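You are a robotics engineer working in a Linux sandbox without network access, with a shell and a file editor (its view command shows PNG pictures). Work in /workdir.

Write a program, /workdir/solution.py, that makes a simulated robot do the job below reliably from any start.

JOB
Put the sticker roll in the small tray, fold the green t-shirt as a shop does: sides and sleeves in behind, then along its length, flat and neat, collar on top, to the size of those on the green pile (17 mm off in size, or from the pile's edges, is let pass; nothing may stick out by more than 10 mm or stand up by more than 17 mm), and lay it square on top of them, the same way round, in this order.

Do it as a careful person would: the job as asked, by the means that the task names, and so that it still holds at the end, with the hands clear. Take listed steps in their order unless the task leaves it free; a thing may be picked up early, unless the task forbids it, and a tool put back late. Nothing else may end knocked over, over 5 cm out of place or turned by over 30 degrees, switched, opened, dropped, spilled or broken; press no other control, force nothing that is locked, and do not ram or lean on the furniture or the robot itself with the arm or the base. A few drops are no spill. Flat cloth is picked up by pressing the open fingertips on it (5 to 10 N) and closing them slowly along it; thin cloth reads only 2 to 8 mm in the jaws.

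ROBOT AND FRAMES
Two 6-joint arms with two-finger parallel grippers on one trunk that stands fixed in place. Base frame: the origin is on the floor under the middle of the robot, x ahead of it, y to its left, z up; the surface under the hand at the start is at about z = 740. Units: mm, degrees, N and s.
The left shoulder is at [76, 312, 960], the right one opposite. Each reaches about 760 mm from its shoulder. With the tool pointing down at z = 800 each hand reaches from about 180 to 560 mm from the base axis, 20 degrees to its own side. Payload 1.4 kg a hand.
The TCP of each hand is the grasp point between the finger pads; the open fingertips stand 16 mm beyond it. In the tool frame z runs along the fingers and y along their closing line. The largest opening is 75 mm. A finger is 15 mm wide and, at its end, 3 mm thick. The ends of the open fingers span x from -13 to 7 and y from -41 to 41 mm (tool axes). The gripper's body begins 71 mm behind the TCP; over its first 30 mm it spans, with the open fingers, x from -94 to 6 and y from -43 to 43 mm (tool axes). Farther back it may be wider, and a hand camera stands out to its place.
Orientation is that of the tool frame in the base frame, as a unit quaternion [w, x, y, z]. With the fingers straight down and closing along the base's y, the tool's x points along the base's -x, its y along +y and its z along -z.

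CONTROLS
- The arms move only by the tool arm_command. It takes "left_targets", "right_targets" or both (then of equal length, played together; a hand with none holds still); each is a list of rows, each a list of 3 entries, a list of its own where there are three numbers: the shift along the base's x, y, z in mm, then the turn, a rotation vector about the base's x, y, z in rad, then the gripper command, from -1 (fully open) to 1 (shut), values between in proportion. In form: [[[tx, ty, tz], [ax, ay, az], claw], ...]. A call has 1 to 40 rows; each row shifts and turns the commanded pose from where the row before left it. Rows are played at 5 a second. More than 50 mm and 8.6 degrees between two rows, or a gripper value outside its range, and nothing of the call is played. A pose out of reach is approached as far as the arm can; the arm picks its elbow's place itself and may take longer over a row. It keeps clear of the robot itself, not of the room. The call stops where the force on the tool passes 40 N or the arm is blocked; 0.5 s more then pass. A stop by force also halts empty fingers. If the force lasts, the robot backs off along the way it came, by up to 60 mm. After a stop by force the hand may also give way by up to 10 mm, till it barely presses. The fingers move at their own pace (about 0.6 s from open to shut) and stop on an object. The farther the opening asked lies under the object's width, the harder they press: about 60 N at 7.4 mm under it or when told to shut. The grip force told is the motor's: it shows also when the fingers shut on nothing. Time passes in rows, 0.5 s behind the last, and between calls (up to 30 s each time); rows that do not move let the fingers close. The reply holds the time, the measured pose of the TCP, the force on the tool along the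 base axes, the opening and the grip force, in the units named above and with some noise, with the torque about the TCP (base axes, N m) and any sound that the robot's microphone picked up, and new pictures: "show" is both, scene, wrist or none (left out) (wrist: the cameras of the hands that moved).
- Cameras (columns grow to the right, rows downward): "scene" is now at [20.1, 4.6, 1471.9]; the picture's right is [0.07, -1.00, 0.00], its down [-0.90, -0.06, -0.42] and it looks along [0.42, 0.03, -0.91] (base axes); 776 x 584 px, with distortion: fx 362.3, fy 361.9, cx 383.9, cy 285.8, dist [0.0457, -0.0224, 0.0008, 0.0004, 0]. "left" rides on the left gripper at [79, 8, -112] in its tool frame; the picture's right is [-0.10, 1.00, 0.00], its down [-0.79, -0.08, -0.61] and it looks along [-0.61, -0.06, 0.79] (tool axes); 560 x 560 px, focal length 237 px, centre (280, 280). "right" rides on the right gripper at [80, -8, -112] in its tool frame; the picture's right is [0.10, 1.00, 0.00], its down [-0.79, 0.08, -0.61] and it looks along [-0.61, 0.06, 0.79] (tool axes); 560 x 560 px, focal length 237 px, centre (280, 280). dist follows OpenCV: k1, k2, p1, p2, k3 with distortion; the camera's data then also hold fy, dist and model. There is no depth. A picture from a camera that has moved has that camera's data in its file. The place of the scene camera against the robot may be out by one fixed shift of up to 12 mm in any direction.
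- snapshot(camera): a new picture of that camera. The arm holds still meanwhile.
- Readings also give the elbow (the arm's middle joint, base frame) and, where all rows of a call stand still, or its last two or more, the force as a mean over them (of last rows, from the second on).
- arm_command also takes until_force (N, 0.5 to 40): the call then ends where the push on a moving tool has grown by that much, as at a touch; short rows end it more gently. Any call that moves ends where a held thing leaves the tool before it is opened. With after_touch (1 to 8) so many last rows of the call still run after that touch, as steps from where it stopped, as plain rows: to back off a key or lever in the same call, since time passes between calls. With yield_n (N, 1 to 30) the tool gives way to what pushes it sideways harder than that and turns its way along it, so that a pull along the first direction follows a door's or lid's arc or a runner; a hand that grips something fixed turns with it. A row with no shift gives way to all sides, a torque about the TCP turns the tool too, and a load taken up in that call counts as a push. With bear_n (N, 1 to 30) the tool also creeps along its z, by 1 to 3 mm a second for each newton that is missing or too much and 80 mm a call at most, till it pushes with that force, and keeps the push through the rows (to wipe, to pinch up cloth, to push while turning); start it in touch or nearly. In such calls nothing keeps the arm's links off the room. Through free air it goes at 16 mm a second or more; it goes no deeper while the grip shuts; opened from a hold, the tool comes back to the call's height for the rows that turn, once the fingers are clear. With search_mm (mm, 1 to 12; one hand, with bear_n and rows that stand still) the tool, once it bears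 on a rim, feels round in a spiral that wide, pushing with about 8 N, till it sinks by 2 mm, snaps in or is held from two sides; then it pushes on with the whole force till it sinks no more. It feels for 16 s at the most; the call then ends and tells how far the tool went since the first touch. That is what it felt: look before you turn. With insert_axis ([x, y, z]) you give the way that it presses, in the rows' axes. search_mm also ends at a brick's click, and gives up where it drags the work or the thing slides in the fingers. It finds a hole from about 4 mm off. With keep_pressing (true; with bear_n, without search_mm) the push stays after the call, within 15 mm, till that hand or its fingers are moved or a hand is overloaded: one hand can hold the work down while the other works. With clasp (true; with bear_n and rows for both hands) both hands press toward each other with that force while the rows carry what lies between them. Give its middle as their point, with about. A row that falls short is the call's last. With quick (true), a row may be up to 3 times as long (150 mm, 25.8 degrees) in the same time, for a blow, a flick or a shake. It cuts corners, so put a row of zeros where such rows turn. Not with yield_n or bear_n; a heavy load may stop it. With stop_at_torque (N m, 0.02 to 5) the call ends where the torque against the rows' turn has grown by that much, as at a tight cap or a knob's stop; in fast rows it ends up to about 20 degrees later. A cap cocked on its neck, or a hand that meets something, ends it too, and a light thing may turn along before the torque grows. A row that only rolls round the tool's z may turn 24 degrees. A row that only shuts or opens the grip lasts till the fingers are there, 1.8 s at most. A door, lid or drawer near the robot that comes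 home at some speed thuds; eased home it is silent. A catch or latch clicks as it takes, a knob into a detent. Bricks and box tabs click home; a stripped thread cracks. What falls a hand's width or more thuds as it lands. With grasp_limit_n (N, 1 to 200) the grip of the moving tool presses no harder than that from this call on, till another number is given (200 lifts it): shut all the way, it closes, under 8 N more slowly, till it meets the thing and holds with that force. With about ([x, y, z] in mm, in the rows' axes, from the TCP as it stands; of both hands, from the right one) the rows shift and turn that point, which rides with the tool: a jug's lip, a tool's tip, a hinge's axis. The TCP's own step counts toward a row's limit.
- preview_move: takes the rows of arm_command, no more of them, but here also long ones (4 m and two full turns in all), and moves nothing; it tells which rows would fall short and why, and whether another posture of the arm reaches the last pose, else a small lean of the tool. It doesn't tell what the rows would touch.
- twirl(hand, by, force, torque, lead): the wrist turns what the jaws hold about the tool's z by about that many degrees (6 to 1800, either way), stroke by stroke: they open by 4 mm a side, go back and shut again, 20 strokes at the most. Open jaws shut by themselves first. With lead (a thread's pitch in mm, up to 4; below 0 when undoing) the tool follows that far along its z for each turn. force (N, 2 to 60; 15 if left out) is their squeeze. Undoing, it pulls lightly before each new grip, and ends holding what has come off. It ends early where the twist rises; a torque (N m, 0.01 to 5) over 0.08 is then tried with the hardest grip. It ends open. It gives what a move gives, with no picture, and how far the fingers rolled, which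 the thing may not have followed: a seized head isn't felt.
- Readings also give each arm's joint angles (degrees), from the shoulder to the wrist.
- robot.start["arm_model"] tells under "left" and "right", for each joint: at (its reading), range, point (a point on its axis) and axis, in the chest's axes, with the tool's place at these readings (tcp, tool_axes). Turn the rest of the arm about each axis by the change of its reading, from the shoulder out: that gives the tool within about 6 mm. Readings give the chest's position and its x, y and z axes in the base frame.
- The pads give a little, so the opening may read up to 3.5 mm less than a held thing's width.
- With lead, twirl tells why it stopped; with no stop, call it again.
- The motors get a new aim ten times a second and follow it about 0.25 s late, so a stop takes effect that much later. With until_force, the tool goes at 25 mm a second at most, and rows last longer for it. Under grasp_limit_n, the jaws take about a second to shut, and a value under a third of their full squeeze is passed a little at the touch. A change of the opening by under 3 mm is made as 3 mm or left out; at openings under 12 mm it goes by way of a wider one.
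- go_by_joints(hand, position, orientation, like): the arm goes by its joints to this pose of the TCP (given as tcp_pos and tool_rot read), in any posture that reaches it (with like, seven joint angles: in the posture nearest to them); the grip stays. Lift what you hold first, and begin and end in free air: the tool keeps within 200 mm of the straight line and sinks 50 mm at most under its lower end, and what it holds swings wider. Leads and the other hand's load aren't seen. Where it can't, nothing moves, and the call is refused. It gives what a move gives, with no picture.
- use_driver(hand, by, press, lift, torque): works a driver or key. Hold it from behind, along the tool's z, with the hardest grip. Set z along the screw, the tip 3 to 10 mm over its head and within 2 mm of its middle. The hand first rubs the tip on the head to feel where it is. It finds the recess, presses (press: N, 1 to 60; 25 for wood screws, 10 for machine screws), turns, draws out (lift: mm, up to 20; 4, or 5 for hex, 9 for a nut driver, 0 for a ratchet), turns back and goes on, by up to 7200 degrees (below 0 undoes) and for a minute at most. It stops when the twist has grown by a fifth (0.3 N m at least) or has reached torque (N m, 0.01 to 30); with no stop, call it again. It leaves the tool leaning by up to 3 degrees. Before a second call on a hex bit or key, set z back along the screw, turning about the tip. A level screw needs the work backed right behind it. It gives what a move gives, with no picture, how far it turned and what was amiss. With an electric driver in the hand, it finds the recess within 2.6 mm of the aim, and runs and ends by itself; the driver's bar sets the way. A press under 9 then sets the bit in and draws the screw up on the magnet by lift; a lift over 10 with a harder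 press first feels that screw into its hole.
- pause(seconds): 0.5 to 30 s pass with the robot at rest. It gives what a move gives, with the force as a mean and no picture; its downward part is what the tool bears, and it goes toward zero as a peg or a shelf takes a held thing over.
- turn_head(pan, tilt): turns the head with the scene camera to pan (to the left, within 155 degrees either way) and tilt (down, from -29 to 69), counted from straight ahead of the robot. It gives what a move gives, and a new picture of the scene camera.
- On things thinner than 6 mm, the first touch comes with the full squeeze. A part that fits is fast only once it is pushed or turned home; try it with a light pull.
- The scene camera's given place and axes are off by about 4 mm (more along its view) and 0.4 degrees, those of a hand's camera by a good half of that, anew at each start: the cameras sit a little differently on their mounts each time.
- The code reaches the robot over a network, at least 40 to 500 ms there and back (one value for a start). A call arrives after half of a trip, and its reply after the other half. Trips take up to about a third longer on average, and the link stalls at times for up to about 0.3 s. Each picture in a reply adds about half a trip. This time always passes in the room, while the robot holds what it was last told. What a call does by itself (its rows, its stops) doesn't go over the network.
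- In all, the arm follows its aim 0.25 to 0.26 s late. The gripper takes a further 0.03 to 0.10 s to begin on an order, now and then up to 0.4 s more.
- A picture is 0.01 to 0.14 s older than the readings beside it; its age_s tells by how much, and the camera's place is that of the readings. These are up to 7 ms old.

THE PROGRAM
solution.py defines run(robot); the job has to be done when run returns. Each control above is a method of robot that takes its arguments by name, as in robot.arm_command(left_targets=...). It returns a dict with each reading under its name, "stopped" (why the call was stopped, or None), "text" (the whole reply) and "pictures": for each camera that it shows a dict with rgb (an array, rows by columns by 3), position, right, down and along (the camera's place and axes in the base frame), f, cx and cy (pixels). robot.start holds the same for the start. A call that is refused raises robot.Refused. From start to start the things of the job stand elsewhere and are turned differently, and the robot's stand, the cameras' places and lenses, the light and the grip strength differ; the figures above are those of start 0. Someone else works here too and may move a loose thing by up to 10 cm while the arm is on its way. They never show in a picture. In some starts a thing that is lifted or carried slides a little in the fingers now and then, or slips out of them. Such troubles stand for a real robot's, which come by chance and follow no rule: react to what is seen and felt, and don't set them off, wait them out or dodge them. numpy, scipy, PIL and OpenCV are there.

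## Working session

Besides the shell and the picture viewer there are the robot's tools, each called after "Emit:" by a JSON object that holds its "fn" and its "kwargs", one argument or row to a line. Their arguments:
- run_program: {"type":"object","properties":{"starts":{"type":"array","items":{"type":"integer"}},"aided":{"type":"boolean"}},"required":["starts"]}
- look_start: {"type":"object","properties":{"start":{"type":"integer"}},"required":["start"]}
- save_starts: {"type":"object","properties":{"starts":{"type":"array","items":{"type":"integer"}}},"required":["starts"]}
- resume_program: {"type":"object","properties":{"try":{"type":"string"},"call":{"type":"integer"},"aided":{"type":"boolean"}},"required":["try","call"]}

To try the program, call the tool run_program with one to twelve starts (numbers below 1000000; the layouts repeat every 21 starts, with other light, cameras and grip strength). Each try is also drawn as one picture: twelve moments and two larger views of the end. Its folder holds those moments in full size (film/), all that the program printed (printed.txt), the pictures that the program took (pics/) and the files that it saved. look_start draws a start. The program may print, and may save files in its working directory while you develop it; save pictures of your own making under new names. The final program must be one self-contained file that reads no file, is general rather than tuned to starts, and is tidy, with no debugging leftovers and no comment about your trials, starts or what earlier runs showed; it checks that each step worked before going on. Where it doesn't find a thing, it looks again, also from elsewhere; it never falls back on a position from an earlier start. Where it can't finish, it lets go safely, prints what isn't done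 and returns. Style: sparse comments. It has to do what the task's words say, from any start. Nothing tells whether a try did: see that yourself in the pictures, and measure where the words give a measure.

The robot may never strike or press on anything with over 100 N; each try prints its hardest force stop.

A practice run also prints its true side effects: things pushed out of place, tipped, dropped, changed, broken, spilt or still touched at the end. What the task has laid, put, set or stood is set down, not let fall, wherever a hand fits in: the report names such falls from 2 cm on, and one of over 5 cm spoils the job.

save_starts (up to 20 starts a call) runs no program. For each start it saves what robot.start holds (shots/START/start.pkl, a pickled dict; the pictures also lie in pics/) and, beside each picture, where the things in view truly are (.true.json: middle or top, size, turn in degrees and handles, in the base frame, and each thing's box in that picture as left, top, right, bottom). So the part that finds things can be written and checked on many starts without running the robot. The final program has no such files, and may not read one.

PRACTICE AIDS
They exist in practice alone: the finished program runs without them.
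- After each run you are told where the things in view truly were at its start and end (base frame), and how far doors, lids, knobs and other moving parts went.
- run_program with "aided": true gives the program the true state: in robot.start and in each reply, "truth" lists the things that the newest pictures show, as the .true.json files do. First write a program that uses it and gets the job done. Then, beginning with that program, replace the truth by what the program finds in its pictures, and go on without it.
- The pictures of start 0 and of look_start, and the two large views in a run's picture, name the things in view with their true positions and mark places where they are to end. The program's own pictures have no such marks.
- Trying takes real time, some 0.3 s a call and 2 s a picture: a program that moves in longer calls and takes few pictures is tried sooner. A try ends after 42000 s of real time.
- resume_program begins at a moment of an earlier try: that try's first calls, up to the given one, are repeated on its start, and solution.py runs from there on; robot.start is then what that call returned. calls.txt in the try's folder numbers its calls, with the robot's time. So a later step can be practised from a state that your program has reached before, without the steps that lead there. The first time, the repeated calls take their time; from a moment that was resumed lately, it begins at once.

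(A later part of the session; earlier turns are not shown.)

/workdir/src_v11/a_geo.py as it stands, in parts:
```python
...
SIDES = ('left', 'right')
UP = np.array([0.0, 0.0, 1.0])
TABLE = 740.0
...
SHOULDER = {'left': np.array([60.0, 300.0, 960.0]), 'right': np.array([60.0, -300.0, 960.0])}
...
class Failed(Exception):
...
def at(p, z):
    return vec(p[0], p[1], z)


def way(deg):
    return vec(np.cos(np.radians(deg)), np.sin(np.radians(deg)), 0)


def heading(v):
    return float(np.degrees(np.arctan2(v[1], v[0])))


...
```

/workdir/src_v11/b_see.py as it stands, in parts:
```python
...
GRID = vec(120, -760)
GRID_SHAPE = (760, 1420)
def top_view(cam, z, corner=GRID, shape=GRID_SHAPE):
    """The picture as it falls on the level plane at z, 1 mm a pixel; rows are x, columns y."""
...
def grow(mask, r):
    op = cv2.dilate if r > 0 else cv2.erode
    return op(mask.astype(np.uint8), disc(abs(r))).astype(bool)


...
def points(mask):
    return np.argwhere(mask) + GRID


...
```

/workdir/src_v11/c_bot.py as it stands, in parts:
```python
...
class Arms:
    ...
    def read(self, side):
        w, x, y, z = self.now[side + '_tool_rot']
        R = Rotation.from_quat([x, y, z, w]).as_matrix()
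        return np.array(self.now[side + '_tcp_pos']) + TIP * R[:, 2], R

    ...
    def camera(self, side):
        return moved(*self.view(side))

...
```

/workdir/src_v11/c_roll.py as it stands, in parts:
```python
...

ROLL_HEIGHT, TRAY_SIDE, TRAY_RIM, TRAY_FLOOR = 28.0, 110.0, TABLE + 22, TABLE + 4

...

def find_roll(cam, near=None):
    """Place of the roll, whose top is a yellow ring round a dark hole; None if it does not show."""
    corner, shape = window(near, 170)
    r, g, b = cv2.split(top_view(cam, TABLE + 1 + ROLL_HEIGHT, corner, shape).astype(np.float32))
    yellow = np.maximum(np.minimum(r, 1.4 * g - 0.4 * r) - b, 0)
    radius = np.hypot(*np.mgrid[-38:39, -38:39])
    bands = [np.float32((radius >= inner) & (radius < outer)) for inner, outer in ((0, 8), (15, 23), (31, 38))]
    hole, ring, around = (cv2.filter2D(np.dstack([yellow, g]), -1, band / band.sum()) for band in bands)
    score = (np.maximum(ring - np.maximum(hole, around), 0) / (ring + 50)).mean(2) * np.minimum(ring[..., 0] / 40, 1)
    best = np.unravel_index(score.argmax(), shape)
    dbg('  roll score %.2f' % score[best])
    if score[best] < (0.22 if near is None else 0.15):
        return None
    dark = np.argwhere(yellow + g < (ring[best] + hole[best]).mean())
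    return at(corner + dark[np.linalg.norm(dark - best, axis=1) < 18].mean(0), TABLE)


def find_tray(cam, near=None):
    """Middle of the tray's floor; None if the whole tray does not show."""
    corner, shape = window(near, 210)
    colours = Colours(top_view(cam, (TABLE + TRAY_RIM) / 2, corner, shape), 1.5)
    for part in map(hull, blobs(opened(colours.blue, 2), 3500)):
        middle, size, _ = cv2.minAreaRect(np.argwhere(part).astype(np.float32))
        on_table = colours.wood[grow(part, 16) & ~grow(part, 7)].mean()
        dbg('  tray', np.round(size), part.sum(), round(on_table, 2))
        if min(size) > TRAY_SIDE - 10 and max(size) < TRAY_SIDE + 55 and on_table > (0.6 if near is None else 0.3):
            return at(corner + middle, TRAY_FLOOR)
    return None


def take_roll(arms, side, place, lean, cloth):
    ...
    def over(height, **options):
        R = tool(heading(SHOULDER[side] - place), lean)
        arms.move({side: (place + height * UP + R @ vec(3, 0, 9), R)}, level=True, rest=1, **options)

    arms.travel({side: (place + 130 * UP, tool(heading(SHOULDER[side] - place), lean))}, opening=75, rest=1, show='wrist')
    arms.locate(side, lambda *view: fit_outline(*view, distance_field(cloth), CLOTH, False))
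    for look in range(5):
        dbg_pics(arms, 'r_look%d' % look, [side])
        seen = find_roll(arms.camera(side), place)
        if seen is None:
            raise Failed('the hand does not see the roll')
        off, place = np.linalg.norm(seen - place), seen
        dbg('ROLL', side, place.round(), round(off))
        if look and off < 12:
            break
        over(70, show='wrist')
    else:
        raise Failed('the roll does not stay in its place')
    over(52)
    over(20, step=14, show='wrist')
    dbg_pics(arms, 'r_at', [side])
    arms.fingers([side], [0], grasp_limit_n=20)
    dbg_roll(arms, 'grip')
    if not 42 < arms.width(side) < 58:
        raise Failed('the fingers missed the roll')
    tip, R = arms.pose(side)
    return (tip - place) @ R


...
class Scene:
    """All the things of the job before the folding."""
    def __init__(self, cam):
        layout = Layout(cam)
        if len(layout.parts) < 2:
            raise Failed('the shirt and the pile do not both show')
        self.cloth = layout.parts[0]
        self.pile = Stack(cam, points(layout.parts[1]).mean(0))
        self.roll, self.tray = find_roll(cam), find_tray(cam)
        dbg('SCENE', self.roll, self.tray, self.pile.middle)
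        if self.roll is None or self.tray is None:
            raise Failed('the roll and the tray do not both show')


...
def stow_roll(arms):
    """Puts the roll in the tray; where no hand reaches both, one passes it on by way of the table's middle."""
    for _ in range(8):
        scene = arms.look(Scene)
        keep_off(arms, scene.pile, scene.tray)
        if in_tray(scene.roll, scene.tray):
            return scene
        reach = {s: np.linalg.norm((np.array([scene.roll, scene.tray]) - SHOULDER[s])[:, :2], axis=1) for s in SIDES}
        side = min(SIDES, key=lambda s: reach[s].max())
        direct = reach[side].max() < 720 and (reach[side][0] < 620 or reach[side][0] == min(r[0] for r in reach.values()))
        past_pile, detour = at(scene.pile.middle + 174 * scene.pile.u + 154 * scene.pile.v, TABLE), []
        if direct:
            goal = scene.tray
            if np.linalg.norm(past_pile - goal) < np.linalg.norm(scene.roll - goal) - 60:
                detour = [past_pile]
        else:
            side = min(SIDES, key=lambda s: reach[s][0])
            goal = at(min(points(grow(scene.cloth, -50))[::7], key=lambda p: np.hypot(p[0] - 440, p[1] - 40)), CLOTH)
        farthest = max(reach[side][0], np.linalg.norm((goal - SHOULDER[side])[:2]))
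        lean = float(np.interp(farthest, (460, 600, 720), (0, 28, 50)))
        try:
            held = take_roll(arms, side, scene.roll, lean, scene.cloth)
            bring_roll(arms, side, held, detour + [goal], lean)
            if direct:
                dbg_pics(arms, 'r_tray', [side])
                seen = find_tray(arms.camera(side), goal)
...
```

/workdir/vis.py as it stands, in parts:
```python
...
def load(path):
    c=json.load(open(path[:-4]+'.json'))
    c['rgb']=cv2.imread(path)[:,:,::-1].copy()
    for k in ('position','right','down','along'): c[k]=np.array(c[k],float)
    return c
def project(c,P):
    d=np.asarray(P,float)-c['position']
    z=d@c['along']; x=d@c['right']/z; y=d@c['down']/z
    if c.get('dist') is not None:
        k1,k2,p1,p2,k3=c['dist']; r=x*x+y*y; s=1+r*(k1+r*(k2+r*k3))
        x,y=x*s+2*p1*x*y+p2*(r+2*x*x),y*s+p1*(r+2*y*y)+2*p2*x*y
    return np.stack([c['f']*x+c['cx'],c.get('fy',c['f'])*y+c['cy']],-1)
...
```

```bash
cd /workdir && cat > /tmp/base.py <<'E'
import sys,glob,re,os
sys.path.insert(0,'/workdir')
from vis import load
import numpy as np, cv2, json
exec(''.join(open('/workdir/src/%s.py'%n).read() for n in ('a_geo','b_see','c_bot','c_roll','d_cloth'))+'\ndef dbg(*a): pass')
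MOUNT={'left':([79,8,-112],[-0.10,1,0],[-0.79,-0.08,-0.61],[-0.61,-0.06,0.79]),'right':([80,-8,-112],[0.10,1,0],[-0.79,0.08,-0.61],[-0.61,0.06,0.79])}
def tip_of(c,side):
    p,*ax=MOUNT[side]; A=np.array(ax,float).T; B=np.array([c['right'],c['down'],c['along']]).T
    U,_,V=np.linalg.svd(B@A.T); R=U@V
    return c['position']-R@np.array(p,float)+16*R[:,2],R
E
cat > /tmp/q3.py <<'E'
exec(open('/tmp/base.py').read())
def size_up(cam, place):
    eye = cam['position']
    top = at(place, TABLE + 1 + ROLL_HEIGHT)
    for _ in range(2):
        spokes = np.array([way(heading(top - eye) + a) for a in range(-100, 101, 4)])
        radii = np.arange(17, 36, 0.25)
        uv = project(cam, top + radii[:, None] * spokes[:, None])
        r, g, b = cv2.split(cv2.remap(np.ascontiguousarray(cam['rgb']), uv[..., 0], uv[..., 1], cv2.INTER_LINEAR).astype(np.float32))
        yellow = np.maximum(np.minimum(r, 1.4 * g - 0.4 * r) - b, 0)
        rim = radii[ndi.gaussian_filter1d(yellow, 3, order=1).argmin(1)]
        fit = least_squares(lambda x: np.linalg.norm(rim[:, None] * spokes[:, :2] - x[:2], axis=1) - x[2], (0, 0, 26), loss='cauchy', f_scale=0.5)
        top = eye + (top + at(fit.x, 0) - eye) * 26 / fit.x[2]
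    return top - ROLL_HEIGHT * UP, np.median(np.abs(fit.fun))
for d in sorted(glob.glob('/workdir/runs/04[256]_start*')):
  for side in SIDES:
    F=[f for f in sorted(glob.glob(d+'/pics/*_%s.png'%side)) if '000_' not in f][:3]
    out=[]
    near=tip_of(load(F[2]),side)[0]
    for f in F:
        c=load(f); tip,R=tip_of(c,side); p=find_roll(c,near)
        if p is None: out.append('   none             '); continue
        q,e=size_up(c,p); out.append('z%4.0f tip%4.0f e%.2f'%(q[2]-740,tip[2]-q[2],e))
    print(d[-12:].ljust(12),side.ljust(5),' | '.join(out),((tip-q)@R).round(),round(np.degrees(np.arcsin(-R[2,0]))))
E
python3 /tmp/q3.py
```

```text
/042_start83 left  z   6 tip 126 e0.02 | z   0 tip  56 e0.25 | z   4 tip  54 e0.21 [ 19. -13. -54.] -2
/042_start83 right z  14 tip 118 e0.24 | z   8 tip  63 e0.25 | z   6 tip  15 e0.39 [  4.  -1. -18.] 24
/042_start84 left  z   6 tip 125 e0.02 | z   4 tip  51 e0.02 | z   3 tip   8 e0.03 [ 1. -2. -8.] 2
/042_start84 right z   9 tip 125 e0.18 | z   7 tip  60 e0.24 | z   5 tip  12 e0.24 [ -3.   0. -12.] 21
/042_start85 left  z   4 tip 124 e0.01 | z   2 tip  54 e0.04 | z   0 tip   5 e0.02 [ 3. -4. -5.] -1
/042_start85 right z   8 tip 125 e0.20 | z   5 tip  56 e0.26 | z   2 tip  11 e0.36 [-5. -0. -9.] 25
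/042_start86 left  z   3 tip 128 e0.01 | z   1 tip  57 e0.01 | z   0 tip   8 e0.23 [ 4. -4. -7.] -1
/042_start86 right z  14 tip 118 e0.07 | z  11 tip  56 e0.19 | z  10 tip   8 e0.27 [-6. -1. -6.] 27
/042_start87 left  z   5 tip 126 e0.06 | z   4 tip  56 e0.04 | z   3 tip   8 e0.04 [ 1. -3. -8.] 0
/042_start87 right z   7 tip 124 e0.21 | z   5 tip  55 e0.23 | z   6 tip   4 e0.08 [-7.  0. -2.] 19
/042_start88 left  z   2 tip 127 e0.02 | z  -0 tip  61 e0.01 | z  -1 tip  12 e0.04 [  3.  -4. -12.] 0
/042_start88 right z   2 tip 128 e0.04 | z   1 tip  51 e0.03 | z   0 tip   3 e0.25 [-9.  2. -0.] 17
/042_start89 left  z   3 tip 127 e0.05 | z   2 tip  52 e0.19 | z   1 tip   3 e0.21 [ 3. -3. -3.] -2
/042_start89 right z   7 tip 123 e0.23 | z   3 tip  60 e0.27 | z   1 tip  12 e0.43 [ -0.  -1. -13.] 26
/042_start90 left  z   8 tip 122 e0.03 | z   6 tip  57 e0.06 | z   4 tip  10 e0.20 [  4.  -4. -10.] 0
/042_start90 right z  14 tip 117 e0.05 | z  11 tip  59 e0.18 | z  10 tip  10 e0.21 [-6.  2. -8.] 30
/042_start91 left  z   7 tip 124 e0.03 | z   4 tip  56 e0.03 | z   2 tip   9 e0.04 [ 0. -2. -9.] -1
/042_start91 right z  10 tip 122 e0.22 | z   6 tip  58 e0.37 | z   5 tip  12 e0.36 [ -1.  -1. -13.] 30
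/042_start92 left  z   0 tip 130 e0.02 | z  -1 tip  60 e0.03 | z  -2 tip  11 e0.03 [  3.  -1. -11.] -1
/042_start92 right z   4 tip 127 e0.23 | z   4 tip  52 e0.25 | z   2 tip   5 e0.33 [-13.   1.   0.] 27
/042_start93 left  z   4 tip 129 e0.04 | z   2 tip  56 e0.03 | z   1 tip   8 e0.02 [-1. -2. -8.] 4
/042_start93 right z   7 tip 125 e0.22 | z   5 tip  54 e0.24 | z   5 tip   6 e0.37 [-15.   3.   2.] 33
/042_start94 left  z   4 tip 127 e0.02 | z   2 tip  61 e0.01 | z  -0 tip  13 e0.04 [  6.  -3. -13.] 0
/042_start94 right z   6 tip 126 e0.19 | z   3 tip  52 e0.23 | z   2 tip   5 e0.30 [-7.  1. -2.] 19
045_start100 left  z   2 tip 129 e0.02 | z  -0 tip  62 e0.01 | z  -2 tip  15 e0.08 [  4.  -2. -15.] 1
045_start100 right z  12 tip 120 e0.01 | z  10 tip  55 e0.03 | z   9 tip   7 e0.20 [-10.   1.  -2.] 28
045_start101 left  z   7 tip 125 e0.00 | z   6 tip  60 e0.03 | z   4 tip  13 e0.23 [  5.  -3. -13.] 0
045_start101 right z  10 tip 123 e0.03 | z   6 tip  58 e0.03 | z   5 tip   9 e0.22 [-3.  0. -8.] 15
045_start102 left  z   4 tip 126 e0.03 | z   3 tip  58 e0.02 | z   0 tip  12 e0.23 [  5.  -1. -12.] 0
045_start102 right z  12 tip 120 e0.04 | z   8 tip  55 e0.19 | z   7 tip   8 e0.19 [-7.  1. -6.] 28
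045_start103 left  z   3 tip 128 e0.12 | z   0 tip  54 e0.21 | z   0 tip   6 e0.25 [ 4. -6. -6.] -2
045_start103 right z   7 tip 126 e0.26 | z   8 tip  68 e0.16 | z -13 tip  38 e2.20 [ -1.  30. -42.] 29
045_start104 left  z  11 tip 120 e0.21 | z   8 tip  47 e0.19 | z   7 tip   0 e0.06 [ 0. -4. -0.] -3
045_start104 right z  15 tip 117 e0.23 | z  12 tip  60 e0.33 | z  10 tip  13 e0.43 [  2.  -2. -16.] 24
045_start105 left  z   3 tip 128 e0.04 | z   2 tip  56 e0.05 | z   1 tip   8 e0.02 [ 1. -3. -8.] 2
045_start105 right z   8 tip 124 e0.18 | z   6 tip  59 e0.21 | z   4 tip  12 e0.26 [ -4.   1. -11.] 21
045_start114 left  z  -1 tip 133 e0.03 | z  -2 tip  62 e0.01 | z  -2 tip  13 e0.01 [  4.  -4. -13.] 1
045_start114 right z   8 tip 125 e0.24 | z   6 tip  53 e0.25 | z   5 tip   4 e0.34 [-10.   1.   0.] 27
/045_start95 left  z   2 tip 129 e0.02 | z   0 tip  58 e0.02 | z  -2 tip  11 e0.05 [  5.  -4. -11.] -1
/045_start95 right z   7 tip 126 e0.24 | z   4 tip  55 e0.24 | z   2 tip  10 e0.47 [-6.  0. -8.] 26
/045_start96 left  z   2 tip 128 e0.02 | z   0 tip  62 e0.01 | z  -2 tip  13 e0.20 [  2.  -3. -14.] 2
/045_start96 right z  11 tip 123 e0.18 | z  10 tip  58 e0.20 |    none              [-5.  1. -9.] 33
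/045_start97 left  z   4 tip 127 e0.01 | z   2 tip  56 e0.04 | z   1 tip   9 e0.05 [ 6. -2. -9.] -1
/045_start97 right z  11 tip 120 e0.25 | z  10 tip  60 e0.26 | z   8 tip  13 e0.33 [ -5.   2. -12.] 26
/045_start98 left  z   6 tip 125 e0.02 | z   4 tip  60 e0.03 | z   3 tip  12 e0.04 [  3.  -2. -12.] 0
/045_start98 right z  17 tip 116 e0.18 | z  14 tip  49 e0.20 |    none              [-17.   2.   6.] 33
/045_start99 left  z   5 tip 129 e0.03 | z   1 tip  48 e0.04 | z   1 tip   0 e0.08 [-2. -4. -0.] -3
/045_start99 right z  12 tip 120 e0.03 | z  10 tip  56 e0.04 | z   9 tip   7 e0.25 [-7.  0. -4.] 22
046_start106 left  z   2 tip 128 e0.01 | z  -1 tip  57 e0.04 | z  -2 tip   9 e0.06 [ 4. -3. -9.] -2
046_start106 right z   7 tip 125 e0.21 | z   5 tip  59 e0.23 | z   4 tip   8 e0.44 [-5. -1. -7.] 24
046_start107 left  z   0 tip 130 e0.05 | z  -2 tip  57 e0.01 | z  -3 tip   9 e0.21 [ 5. -3. -8.] -2
046_start107 right z  15 tip 118 e0.09 | z  13 tip  58 e0.18 | z  12 tip  11 e0.26 [-7. -1. -8.] 27
046_start108 left  z   9 tip 123 e0.01 | z   6 tip  54 e0.01 | z   6 tip   5 e0.03 [ 1. -3. -5.] 0Traceback (most recent call last):
  File "/tmp/q3.py", line 19, in <module>
    near=tip_of(load(F[2]),side)[0]
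                     ~^^^
IndexError: list index out of range
```

```bash
cd /workdir && nproc; cat > /tmp/q4.py <<'E'
exec(open('/tmp/base.py').read())
from multiprocessing import Pool
cv2.setNumThreads(1)
def scores(cam):
    r, g, b = cv2.split(top_view(cam, TABLE + 1 + ROLL_HEIGHT).astype(np.float32))
    yellow = np.maximum(np.minimum(r, 1.4 * g - 0.4 * r) - b, 0)
    radius = np.hypot(*np.mgrid[-38:39, -38:39])
    bands = [np.float32((radius >= inner) & (radius < outer)) for inner, outer in ((0, 8), (15, 23), (31, 38))]
    hole, ring, around = (cv2.filter2D(np.dstack([yellow, g]), -1, band / band.sum()) for band in bands)
    old = (np.maximum(ring - np.maximum(hole, around), 0) / (ring + 50)).mean(2) * np.minimum(ring[..., 0] / 40, 1)
    least = cv2.erode(cv2.GaussianBlur(yellow,(0,0),1.5), np.uint8(np.abs(radius-19)<0.6))
    new = (np.maximum(ring - np.maximum(hole, around), 0) / (ring + 50)).mean(2) * np.minimum(least / 30, 1)
    return old,new
def job(a):
    p,=a
    c=load(p); S=scores(c); out=[]
    best=np.unravel_index(S[1].argmax(),S[1].shape)
    far=np.hypot(*(np.mgrid[:GRID_SHAPE[0],:GRID_SHAPE[1]]-np.array(best)[:,None,None]))>50
    return p,(best+GRID).tolist(),[(round(float(s[~far].max()),2),round(float(s[far].max()),2)) for s in S]
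J=[]
for d in sorted(glob.glob('/workdir/runs/04[0-6]_start*')):
    F=sorted(glob.glob(d+'/pics/*scene.png'))
    J+=[(f,) for f in F[2:5]+F[-1:]]
with Pool(4) as P: R=P.map(job,J)
print(len(R))
for i in (0,1):
    print('lowest true'); [print('  ',r[0][14:],r[1],r[2]) for r in sorted(R,key=lambda r:r[2][i][0])[:22]]
    print('highest false'); [print('  ',r[0][14:],r[1],r[2]) for r in sorted(R,key=lambda r:-r[2][i][1])[:6]]
E
python3 /tmp/q4.py
```

```text
2
204
lowest true
   043_start93/pics/309_scene.png [354.0, 463.0] [(0.02, 0.33), (0.02, 0.02)]
   046_start108/pics/040_scene.png [431.0, 24.0] [(0.19, 0.05), (0.19, 0.03)]
   046_start108/pics/031_scene.png [431.0, 24.0] [(0.2, 0.04), (0.2, 0.02)]
   046_start108/pics/032_scene.png [431.0, 24.0] [(0.2, 0.04), (0.2, 0.02)]
   046_start111/pics/032_scene.png [438.0, 35.0] [(0.2, 0.06), (0.2, 0.03)]
   046_start111/pics/031_scene.png [438.0, 35.0] [(0.21, 0.06), (0.21, 0.03)]
   044_start75/pics/029_scene.png [448.0, 41.0] [(0.24, 0.11), (0.24, 0.07)]
   042_start94/pics/029_scene.png [439.0, 36.0] [(0.26, 0.14), (0.26, 0.11)]
   044_start94/pics/029_scene.png [442.0, 43.0] [(0.27, 0.12), (0.27, 0.09)]
   045_start99/pics/029_scene.png [427.0, 35.0] [(0.27, 0.04), (0.27, 0.02)]
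   045_start103/pics/029_scene.png [425.0, 30.0] [(0.29, 0.07), (0.29, 0.02)]
   045_start95/pics/055_scene.png [641.0, -406.0] [(0.29, 0.08), (0.29, 0.03)]
   045_start103/pics/052_scene.png [477.0, 14.0] [(0.3, 0.13), (0.3, 0.02)]
   045_start95/pics/028_scene.png [438.0, 39.0] [(0.3, 0.03), (0.3, 0.03)]
   045_start95/pics/282_scene.png [640.0, -407.0] [(0.3, 0.08), (0.3, 0.06)]
   042_start85/pics/032_scene.png [437.0, 34.0] [(0.31, 0.04), (0.31, 0.02)]
   042_start91/pics/030_scene.png [440.0, 45.0] [(0.31, 0.08), (0.31, 0.05)]
   044_start75/pics/058_scene.png [669.0, -317.0] [(0.31, 0.11), (0.31, 0.08)]
   044_start75/pics/303_scene.png [669.0, -316.0] [(0.31, 0.1), (0.31, 0.02)]
   044_start80/pics/031_scene.png [431.0, 39.0] [(0.31, 0.05), (0.31, 0.02)]
   042_start94/pics/320_scene.png [637.0, -287.0] [(0.33, 0.12), (0.33, 0.07)]
   044_start94/pics/059_scene.png [636.0, -287.0] [(0.33, 0.12), (0.33, 0.09)]
highest false
   043_start93/pics/309_scene.png [354.0, 463.0] [(0.02, 0.33), (0.02, 0.02)]
   042_start94/pics/004_scene.png [371.0, 332.0] [(0.39, 0.15), (0.39, 0.11)]
   044_start94/pics/004_scene.png [371.0, 332.0] [(0.39, 0.15), (0.39, 0.12)]
   045_start114/pics/004_scene.png [518.0, 243.0] [(0.38, 0.15), (0.38, 0.11)]
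   045_start114/pics/028_scene.png [436.0, 35.0] [(0.35, 0.15), (0.35, 0.1)]
   042_start88/pics/276_scene.png [616.0, -336.0] [(0.55, 0.14), (0.55, 0.02)]
lowest true
   043_start93/pics/309_scene.png [354.0, 463.0] [(0.02, 0.33), (0.02, 0.02)]
   046_start108/pics/040_scene.png [431.0, 24.0] [(0.19, 0.05), (0.19, 0.03)]
   046_start108/pics/031_scene.png [431.0, 24.0] [(0.2, 0.04), (0.2, 0.02)]
   046_start108/pics/032_scene.png [431.0, 24.0] [(0.2, 0.04), (0.2, 0.02)]
   046_start111/pics/032_scene.png [438.0, 35.0] [(0.2, 0.06), (0.2, 0.03)]
   046_start111/pics/031_scene.png [438.0, 35.0] [(0.21, 0.06), (0.21, 0.03)]
   044_start75/pics/029_scene.png [448.0, 41.0] [(0.24, 0.11), (0.24, 0.07)]
   042_start94/pics/029_scene.png [439.0, 36.0] [(0.26, 0.14), (0.26, 0.11)]
   044_start94/pics/029_scene.png [442.0, 43.0] [(0.27, 0.12), (0.27, 0.09)]
   045_start99/pics/029_scene.png [427.0, 35.0] [(0.27, 0.04), (0.27, 0.02)]
   045_start103/pics/029_scene.png [425.0, 30.0] [(0.29, 0.07), (0.29, 0.02)]
   045_start95/pics/055_scene.png [641.0, -406.0] [(0.29, 0.08), (0.29, 0.03)]
   045_start103/pics/052_scene.png [477.0, 14.0] [(0.3, 0.13), (0.3, 0.02)]
   045_start95/pics/028_scene.png [438.0, 39.0] [(0.3, 0.03), (0.3, 0.03)]
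   045_start95/pics/282_scene.png [640.0, -407.0] [(0.3, 0.08), (0.3, 0.06)]
   042_start85/pics/032_scene.png [437.0, 34.0] [(0.31, 0.04), (0.31, 0.02)]
   042_start91/pics/030_scene.png [440.0, 45.0] [(0.31, 0.08), (0.31, 0.05)]
   044_start75/pics/058_scene.png [669.0, -317.0] [(0.31, 0.11), (0.31, 0.08)]
   044_start75/pics/303_scene.png [669.0, -316.0] [(0.31, 0.1), (0.31, 0.02)]
   044_start80/pics/031_scene.png [431.0, 39.0] [(0.31, 0.05), (0.31, 0.02)]
   042_start94/pics/320_scene.png [637.0, -287.0] [(0.33, 0.12), (0.33, 0.07)]
   044_start94/pics/059_scene.png [636.0, -287.0] [(0.33, 0.12), (0.33, 0.09)]
highest false
   044_start94/pics/004_scene.png [371.0, 332.0] [(0.39, 0.15), (0.39, 0.12)]
   042_start94/pics/004_scene.png [371.0, 332.0] [(0.39, 0.15), (0.39, 0.11)]
   042_start94/pics/029_scene.png [439.0, 36.0] [(0.26, 0.14), (0.26, 0.11)]
   042_start94/pics/058_scene.png [637.0, -288.0] [(0.34, 0.14), (0.34, 0.11)]
   045_start114/pics/004_scene.png [518.0, 243.0] [(0.38, 0.15), (0.38, 0.11)]
   045_start114/pics/028_scene.png [436.0, 35.0] [(0.35, 0.15), (0.35, 0.1)]
```

```bash
cd /workdir && python3 - <<'E'
p='/workdir/src/c_roll.py'; s=open(p).read()
def rep(a,b):
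    global s
    assert s.count(a)==1,a
    s=s.replace(a,b)
rep("ROLL_HEIGHT, TRAY_SIDE, TRAY_RIM, TRAY_FLOOR = 28.0, 110.0, TABLE + 22, TABLE + 4","ROLL_RADIUS, ROLL_HEIGHT = 26.5, 28.0\nTRAY_SIDE, TRAY_RIM, TRAY_FLOOR = 110.0, TABLE + 22, TABLE + 4")
rep('''def find_roll(cam, near=None):''','''def yellowness(rgb):
    r, g, b = cv2.split(rgb.astype(np.float32))
    return np.maximum(np.minimum(r, 1.4 * g - 0.4 * r) - b, 0)


def find_roll(cam, near=None):''')
rep('''    r, g, b = cv2.split(top_view(cam, TABLE + 1 + ROLL_HEIGHT, corner, shape).astype(np.float32))
    yellow = np.maximum(np.minimum(r, 1.4 * g - 0.4 * r) - b, 0)
''','''    rgb = top_view(cam, TABLE + 1 + ROLL_HEIGHT, corner, shape)
    yellow, g = yellowness(rgb), rgb[..., 1]
''')
rep("(0.22 if near is None else 0.15)","(0.18 if near is None else 0.15)")
rep('''def find_tray(cam, near=None):''','''def range_roll(cam, place):
    """The roll's foot, its distance from the camera told by the size of the rim of its top."""
    eye, top = cam['position'], place + ROLL_HEIGHT * UP
    radii = np.arange(17, 36, 0.25)
    for _ in range(2):
        spokes = np.array([way(heading(top - eye) + a) for a in range(-100, 101, 4)])
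        uv = project(cam, top + radii[:, None] * spokes[:, None])
        yellow = yellowness(cv2.remap(np.ascontiguousarray(cam['rgb']), uv[..., 0], uv[..., 1], cv2.INTER_LINEAR))
        rim = radii[ndi.gaussian_filter1d(yellow, 3, order=1).argmin(1), None] * spokes[:, :2]
        fit = least_squares(lambda x: np.linalg.norm(rim - x[:2], axis=1) - x[2], (0, 0, ROLL_RADIUS), loss='cauchy', f_scale=0.5)
        if np.median(np.abs(fit.fun)) > 1 or abs(fit.x[2] - ROLL_RADIUS) > 6:
            return place
        top = eye + (top + at(fit.x, 0) - eye) * ROLL_RADIUS / fit.x[2]
    return top - ROLL_HEIGHT * UP


def find_tray(cam, near=None):''')
rep('''        seen = find_roll(arms.camera(side), place)
        if seen is None:
            raise Failed('the hand does not see the roll')
        off, place''','''        cam = arms.camera(side)
        seen = find_roll(cam, place)
        if seen is None:
            raise Failed('the hand does not see the roll')
        seen = range_roll(cam, seen)
        off, place''')
rep("    return (tip - place) @ R\n","    return (tip - at(place, TABLE)) @ R\n")
rep('''        self.cloth = layout.parts[0]
''','''        self.cloth = layout.parts[0]
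        hue = layout.colours.hue
        self.plain = self.cloth & (hue > 0.6 * np.median(hue[self.cloth]))
''')
rep("points(grow(scene.cloth, -50))[::7], key=lambda p: np.hypot(p[0] - 440, p[1] - 40))","points(grow(scene.plain, -50))[::7], key=lambda p: np.hypot(p[0] - 430, p[1] - 50))")
rep("one passes it on by way of the table's middle.","one stands it on plain cloth for the other.")
open(p,'w').write(s)
E
cat > /tmp/q5.py <<'E'
exec(open('/tmp/base.py').read())
ims=[]
for d in sorted(glob.glob('/workdir/runs/04[56]_start*'),key=lambda d:int(d.split('start')[1])%21):
    c=load(sorted(glob.glob(d+'/pics/*scene.png'))[2]); sc=Scene(c)
    m=grow(sc.plain,-50)
    g=min(points(m)[::7], key=lambda p: np.hypot(p[0] - 430, p[1] - 50))
    print(d[-8:],g,[round(np.linalg.norm(g-SHOULDER[s][:2])) for s in SIDES],m.sum())
    v=top_view(c,743).copy(); v[m&~grow(m,-3)]=(0,0,255); cv2.circle(v,tuple(int(x) for x in (g-GRID)[::-1]),26,(255,0,0),3)
    ims.append(cv2.resize(v[30:630,360:1160][::-1,::-1,::-1],None,fx=.375,fy=.375,interpolation=cv2.INTER_AREA))
cv2.imwrite('/tmp/a.png',np.vstack([np.hstack(ims[i:i+6]) for i in range(0,24,6)]))
D=[]
for d in sorted(glob.glob('/workdir/runs/04[2456]_start*')):
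  for side in SIDES:
    F=[f for f in sorted(glob.glob(d+'/pics/*_%s.png'%side)) if '000_' not in f][:3]
    if len(F)<3: continue
    near=tip_of(load(F[2]),side)[0]; out=[]
    for f in F:
        c=load(f); tip,R=tip_of(c,side); p=find_roll(c,near)
        if p is None: out.append(None); continue
        q=range_roll(c,p); out.append(None if q is p else (q,tip))
    if out[0] is None or out[1] is None: print('no range',d,side,[o is None for o in out]); continue
    D.append([np.linalg.norm(out[0][0]-out[1][0]),out[0][0][2]-out[1][0][2]]+([out[1][0][2]-out[2][0][2],out[2][1][2]-out[2][0][2], out[2][1][2]-out[1][1][2]] if out[2] else [np.nan]*3))
    if '109' in d or '98' in d: print(d,side,np.round(D[-1],1), (out[1][1]-out[1][0]).round())
D=np.array(D); print(np.nanpercentile(D,[0,5,50,95,100],axis=0).round(1))
E
python3 /tmp/q5.py
```

```text
start126 [432.  85.] [430, 535] 48630
start105 [430.  75.] [433, 527] 44789
start106 [431.  49.] [448, 509] 45073
start107 [430.  51.] [446, 510] 47063
start108 [429. 108.] [416, 550] 46073
start109 [433.  79.] [434, 532] 45488
start110 [431.  49.] [448, 509] 45970
start111 [428.  49.] [445, 507] 43892
start112 [376. -11.] [443, 428] 47114
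start113 [423.  87.] [421, 531] 45991
start114 [428.  52.] [444, 509] 46972
start115 [423.  84.] [422, 528] 45787
_start95 [430.  51.] [446, 510] 44383
_start96 [426.  63.] [436, 515] 45649
start117 [432.  53.] [447, 513] 46819
_start97 [429.  61.] [440, 516] 44460
start119 [430.  45.] [449, 506] 45266
_start98 [428.  40.] [451, 501] 42008
_start99 [423.  80.] [424, 526] 48745
start100 [428.  67.] [436, 520] 47570
start101 [439.  89.] [434, 543] 42869
start102 [415.  78.] [419, 519] 46766
start103 [427. 125.] [407, 562] 43096
start104 [431.  48.] [448, 509] 47449
/workdir/runs/045_start98 left [  2.7   0.8   0.1  13.9 -49.5] [-3. -2. 63.]
/workdir/runs/045_start98 right [3.6 2.2 nan nan nan] [11. 10. 51.]
/workdir/runs/046_start109 left [  3.2   1.5   0.9  16.4 -49. ] [-2. -3. 64.]
/workdir/runs/046_start109 right [  3.8   0.1   0.6  10.4 -49.8] [ 2.  3. 60.]
no range /workdir/runs/046_start119 right [False, True, True]
[[  0.4  -1.6  -4.2   2.2 -52.4]
 [  1.2  -0.5  -1.2   5.3 -50.9]
 [  3.2   0.8   0.4  10.9 -49.4]
 [  6.2   2.4   1.3  15.9 -47.8]
 [ 60.6   4.7   1.9  57.2   1.9]]
```

View /tmp/a.png

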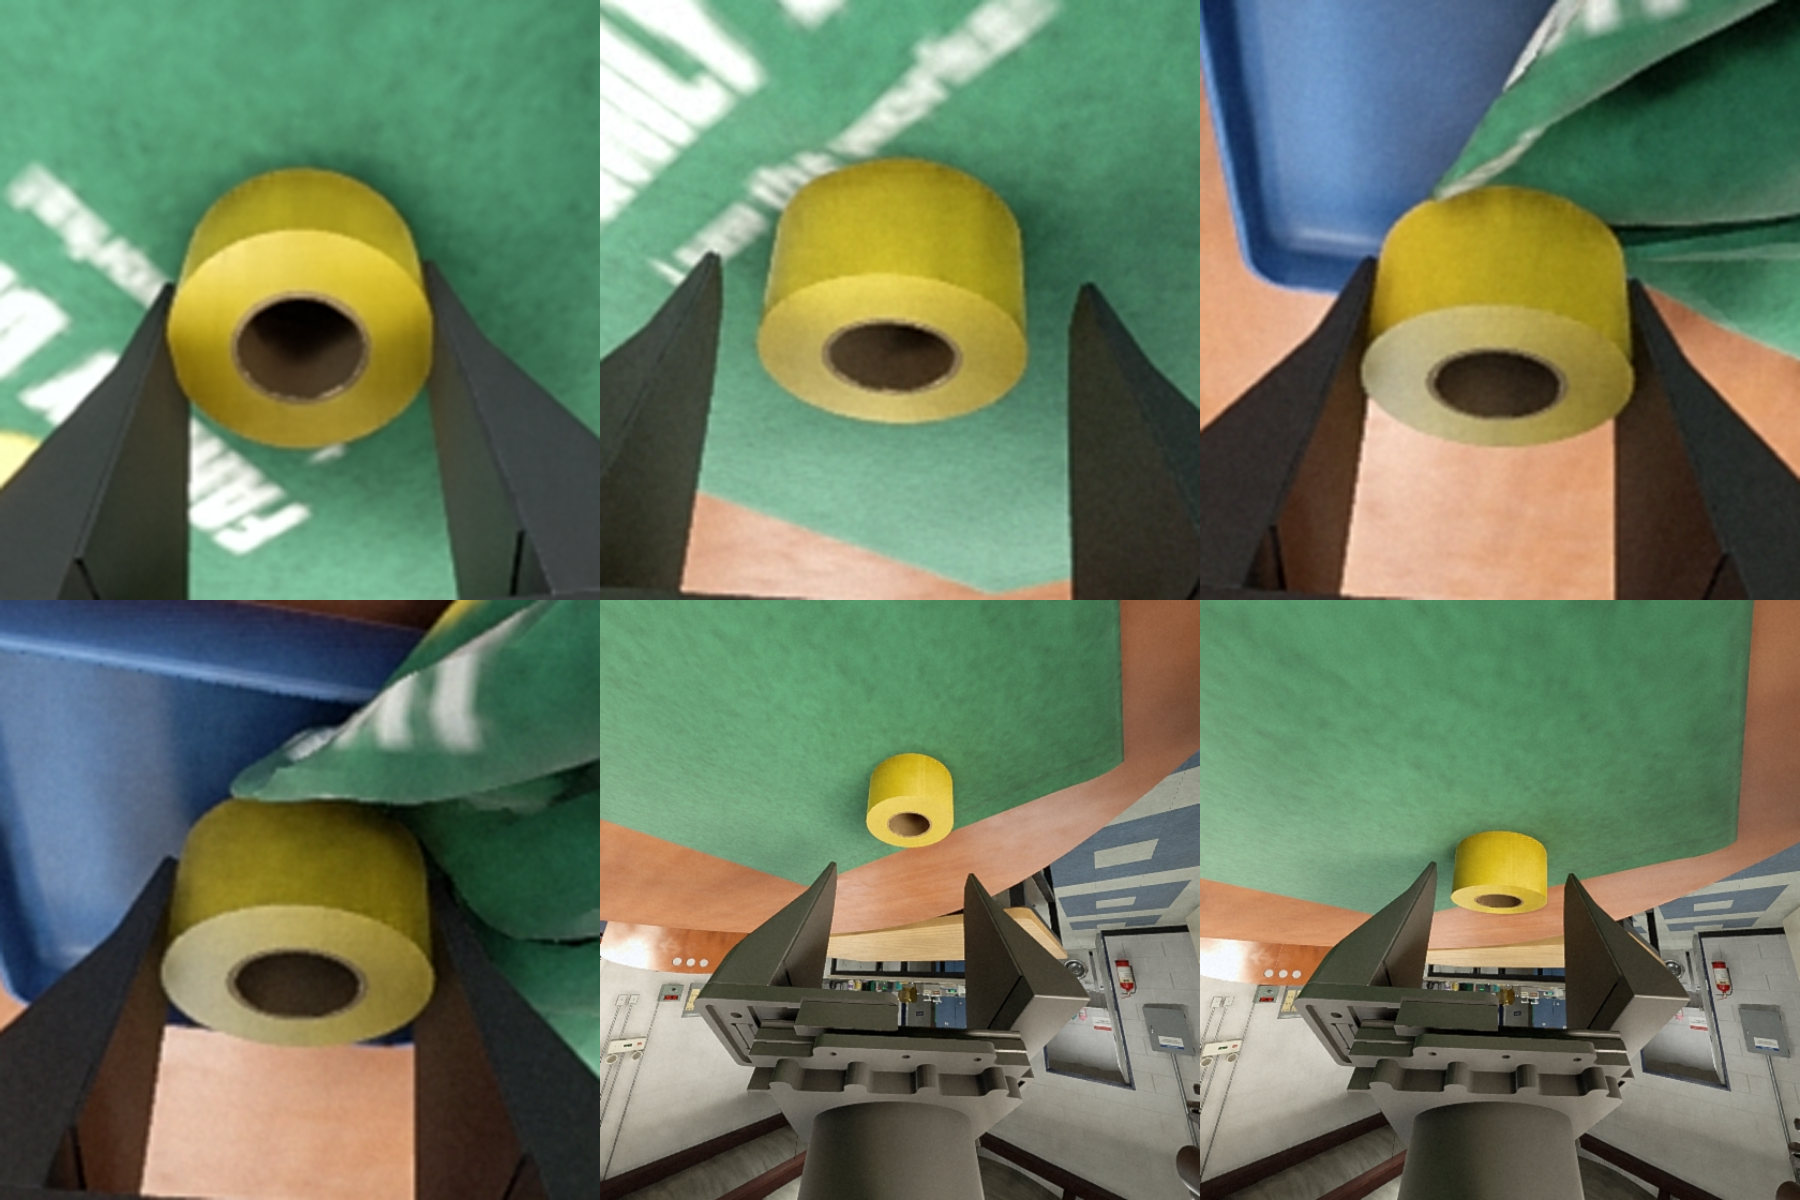

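```bash
cd /workdir && python3 - <<'E'
import cv2,numpy as np,glob
d='runs/046_start109/pics/'
ims=[cv2.resize(cv2.imread(d+n+'.png')[160:360,180:380],None,fx=3,fy=3,interpolation=cv2.INTER_CUBIC) for n in ('022_left','041_right','047_right','049_right')]
F=[f for f in sorted(glob.glob('runs/046_start119/pics/*right.png')) if '000_' not in f]
print(F[:6])
ims+=[cv2.resize(cv2.imread(f),(600,600)) for f in F[1:3]]
cv2.imwrite('/tmp/a.png',np.vstack([np.hstack(ims[:3]),np.hstack(ims[3:])]))
E
cat src/e_run.py | sed -n 20,60p; cat src/x1.py | head -30
```

```text
['runs/046_start119/pics/033_right.png', 'runs/046_start119/pics/035_right.png', 'runs/046_start119/pics/040_right.png', 'runs/046_start119/pics/046_right.png', 'runs/046_start119/pics/050_right.png', 'runs/046_start119/pics/065_right.png']

    arms.look(find)


def run(robot):
    dbg_setup(robot)
    arms = Arms(robot)
    to_do = ['putting the roll in the tray', 'folding the sides in', 'folding the shirt onto the pile', 'smoothing it',
             'leaving the pile in its place', 'the last check']
    try:
        scene = stow_roll(arms)
        to_do.pop(0)
        shirt = persist(fold_first_side, arms)
        persist(fold_second_side, arms)
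        to_do.pop(0)
        near, pushed = persist(fetch_pile, arms, scene.pile.middle)
        pile = persist(fold_onto_pile, arms, near, shirt)
        to_do.pop(0)
        off = neaten(arms, pile)
        to_do.pop(0)
        persist(push_back, arms, pile.middle, pile.middle - pushed)
        dbg_end(arms, 'h')
        to_do.pop(0)
        check_roll(arms, scene.tray)
        if off <= TOLERANCE:
            print('Done.')
        else:
            print(f'Not done in full: the shirt lies on the pile, but seems {off:.0f} mm off its size or edges.')
    except Exception as e:
        print(f'Stopped: {e}. Not done: {", ".join(to_do)}.')
        try:
            arms.set_down()
        except (Failed, robot.Refused) as trouble:
            print(f'Could not draw the hands back: {trouble}.')


def dbg_setup(robot):
    dbg('PARAM', dbg_layout(robot), {})
```

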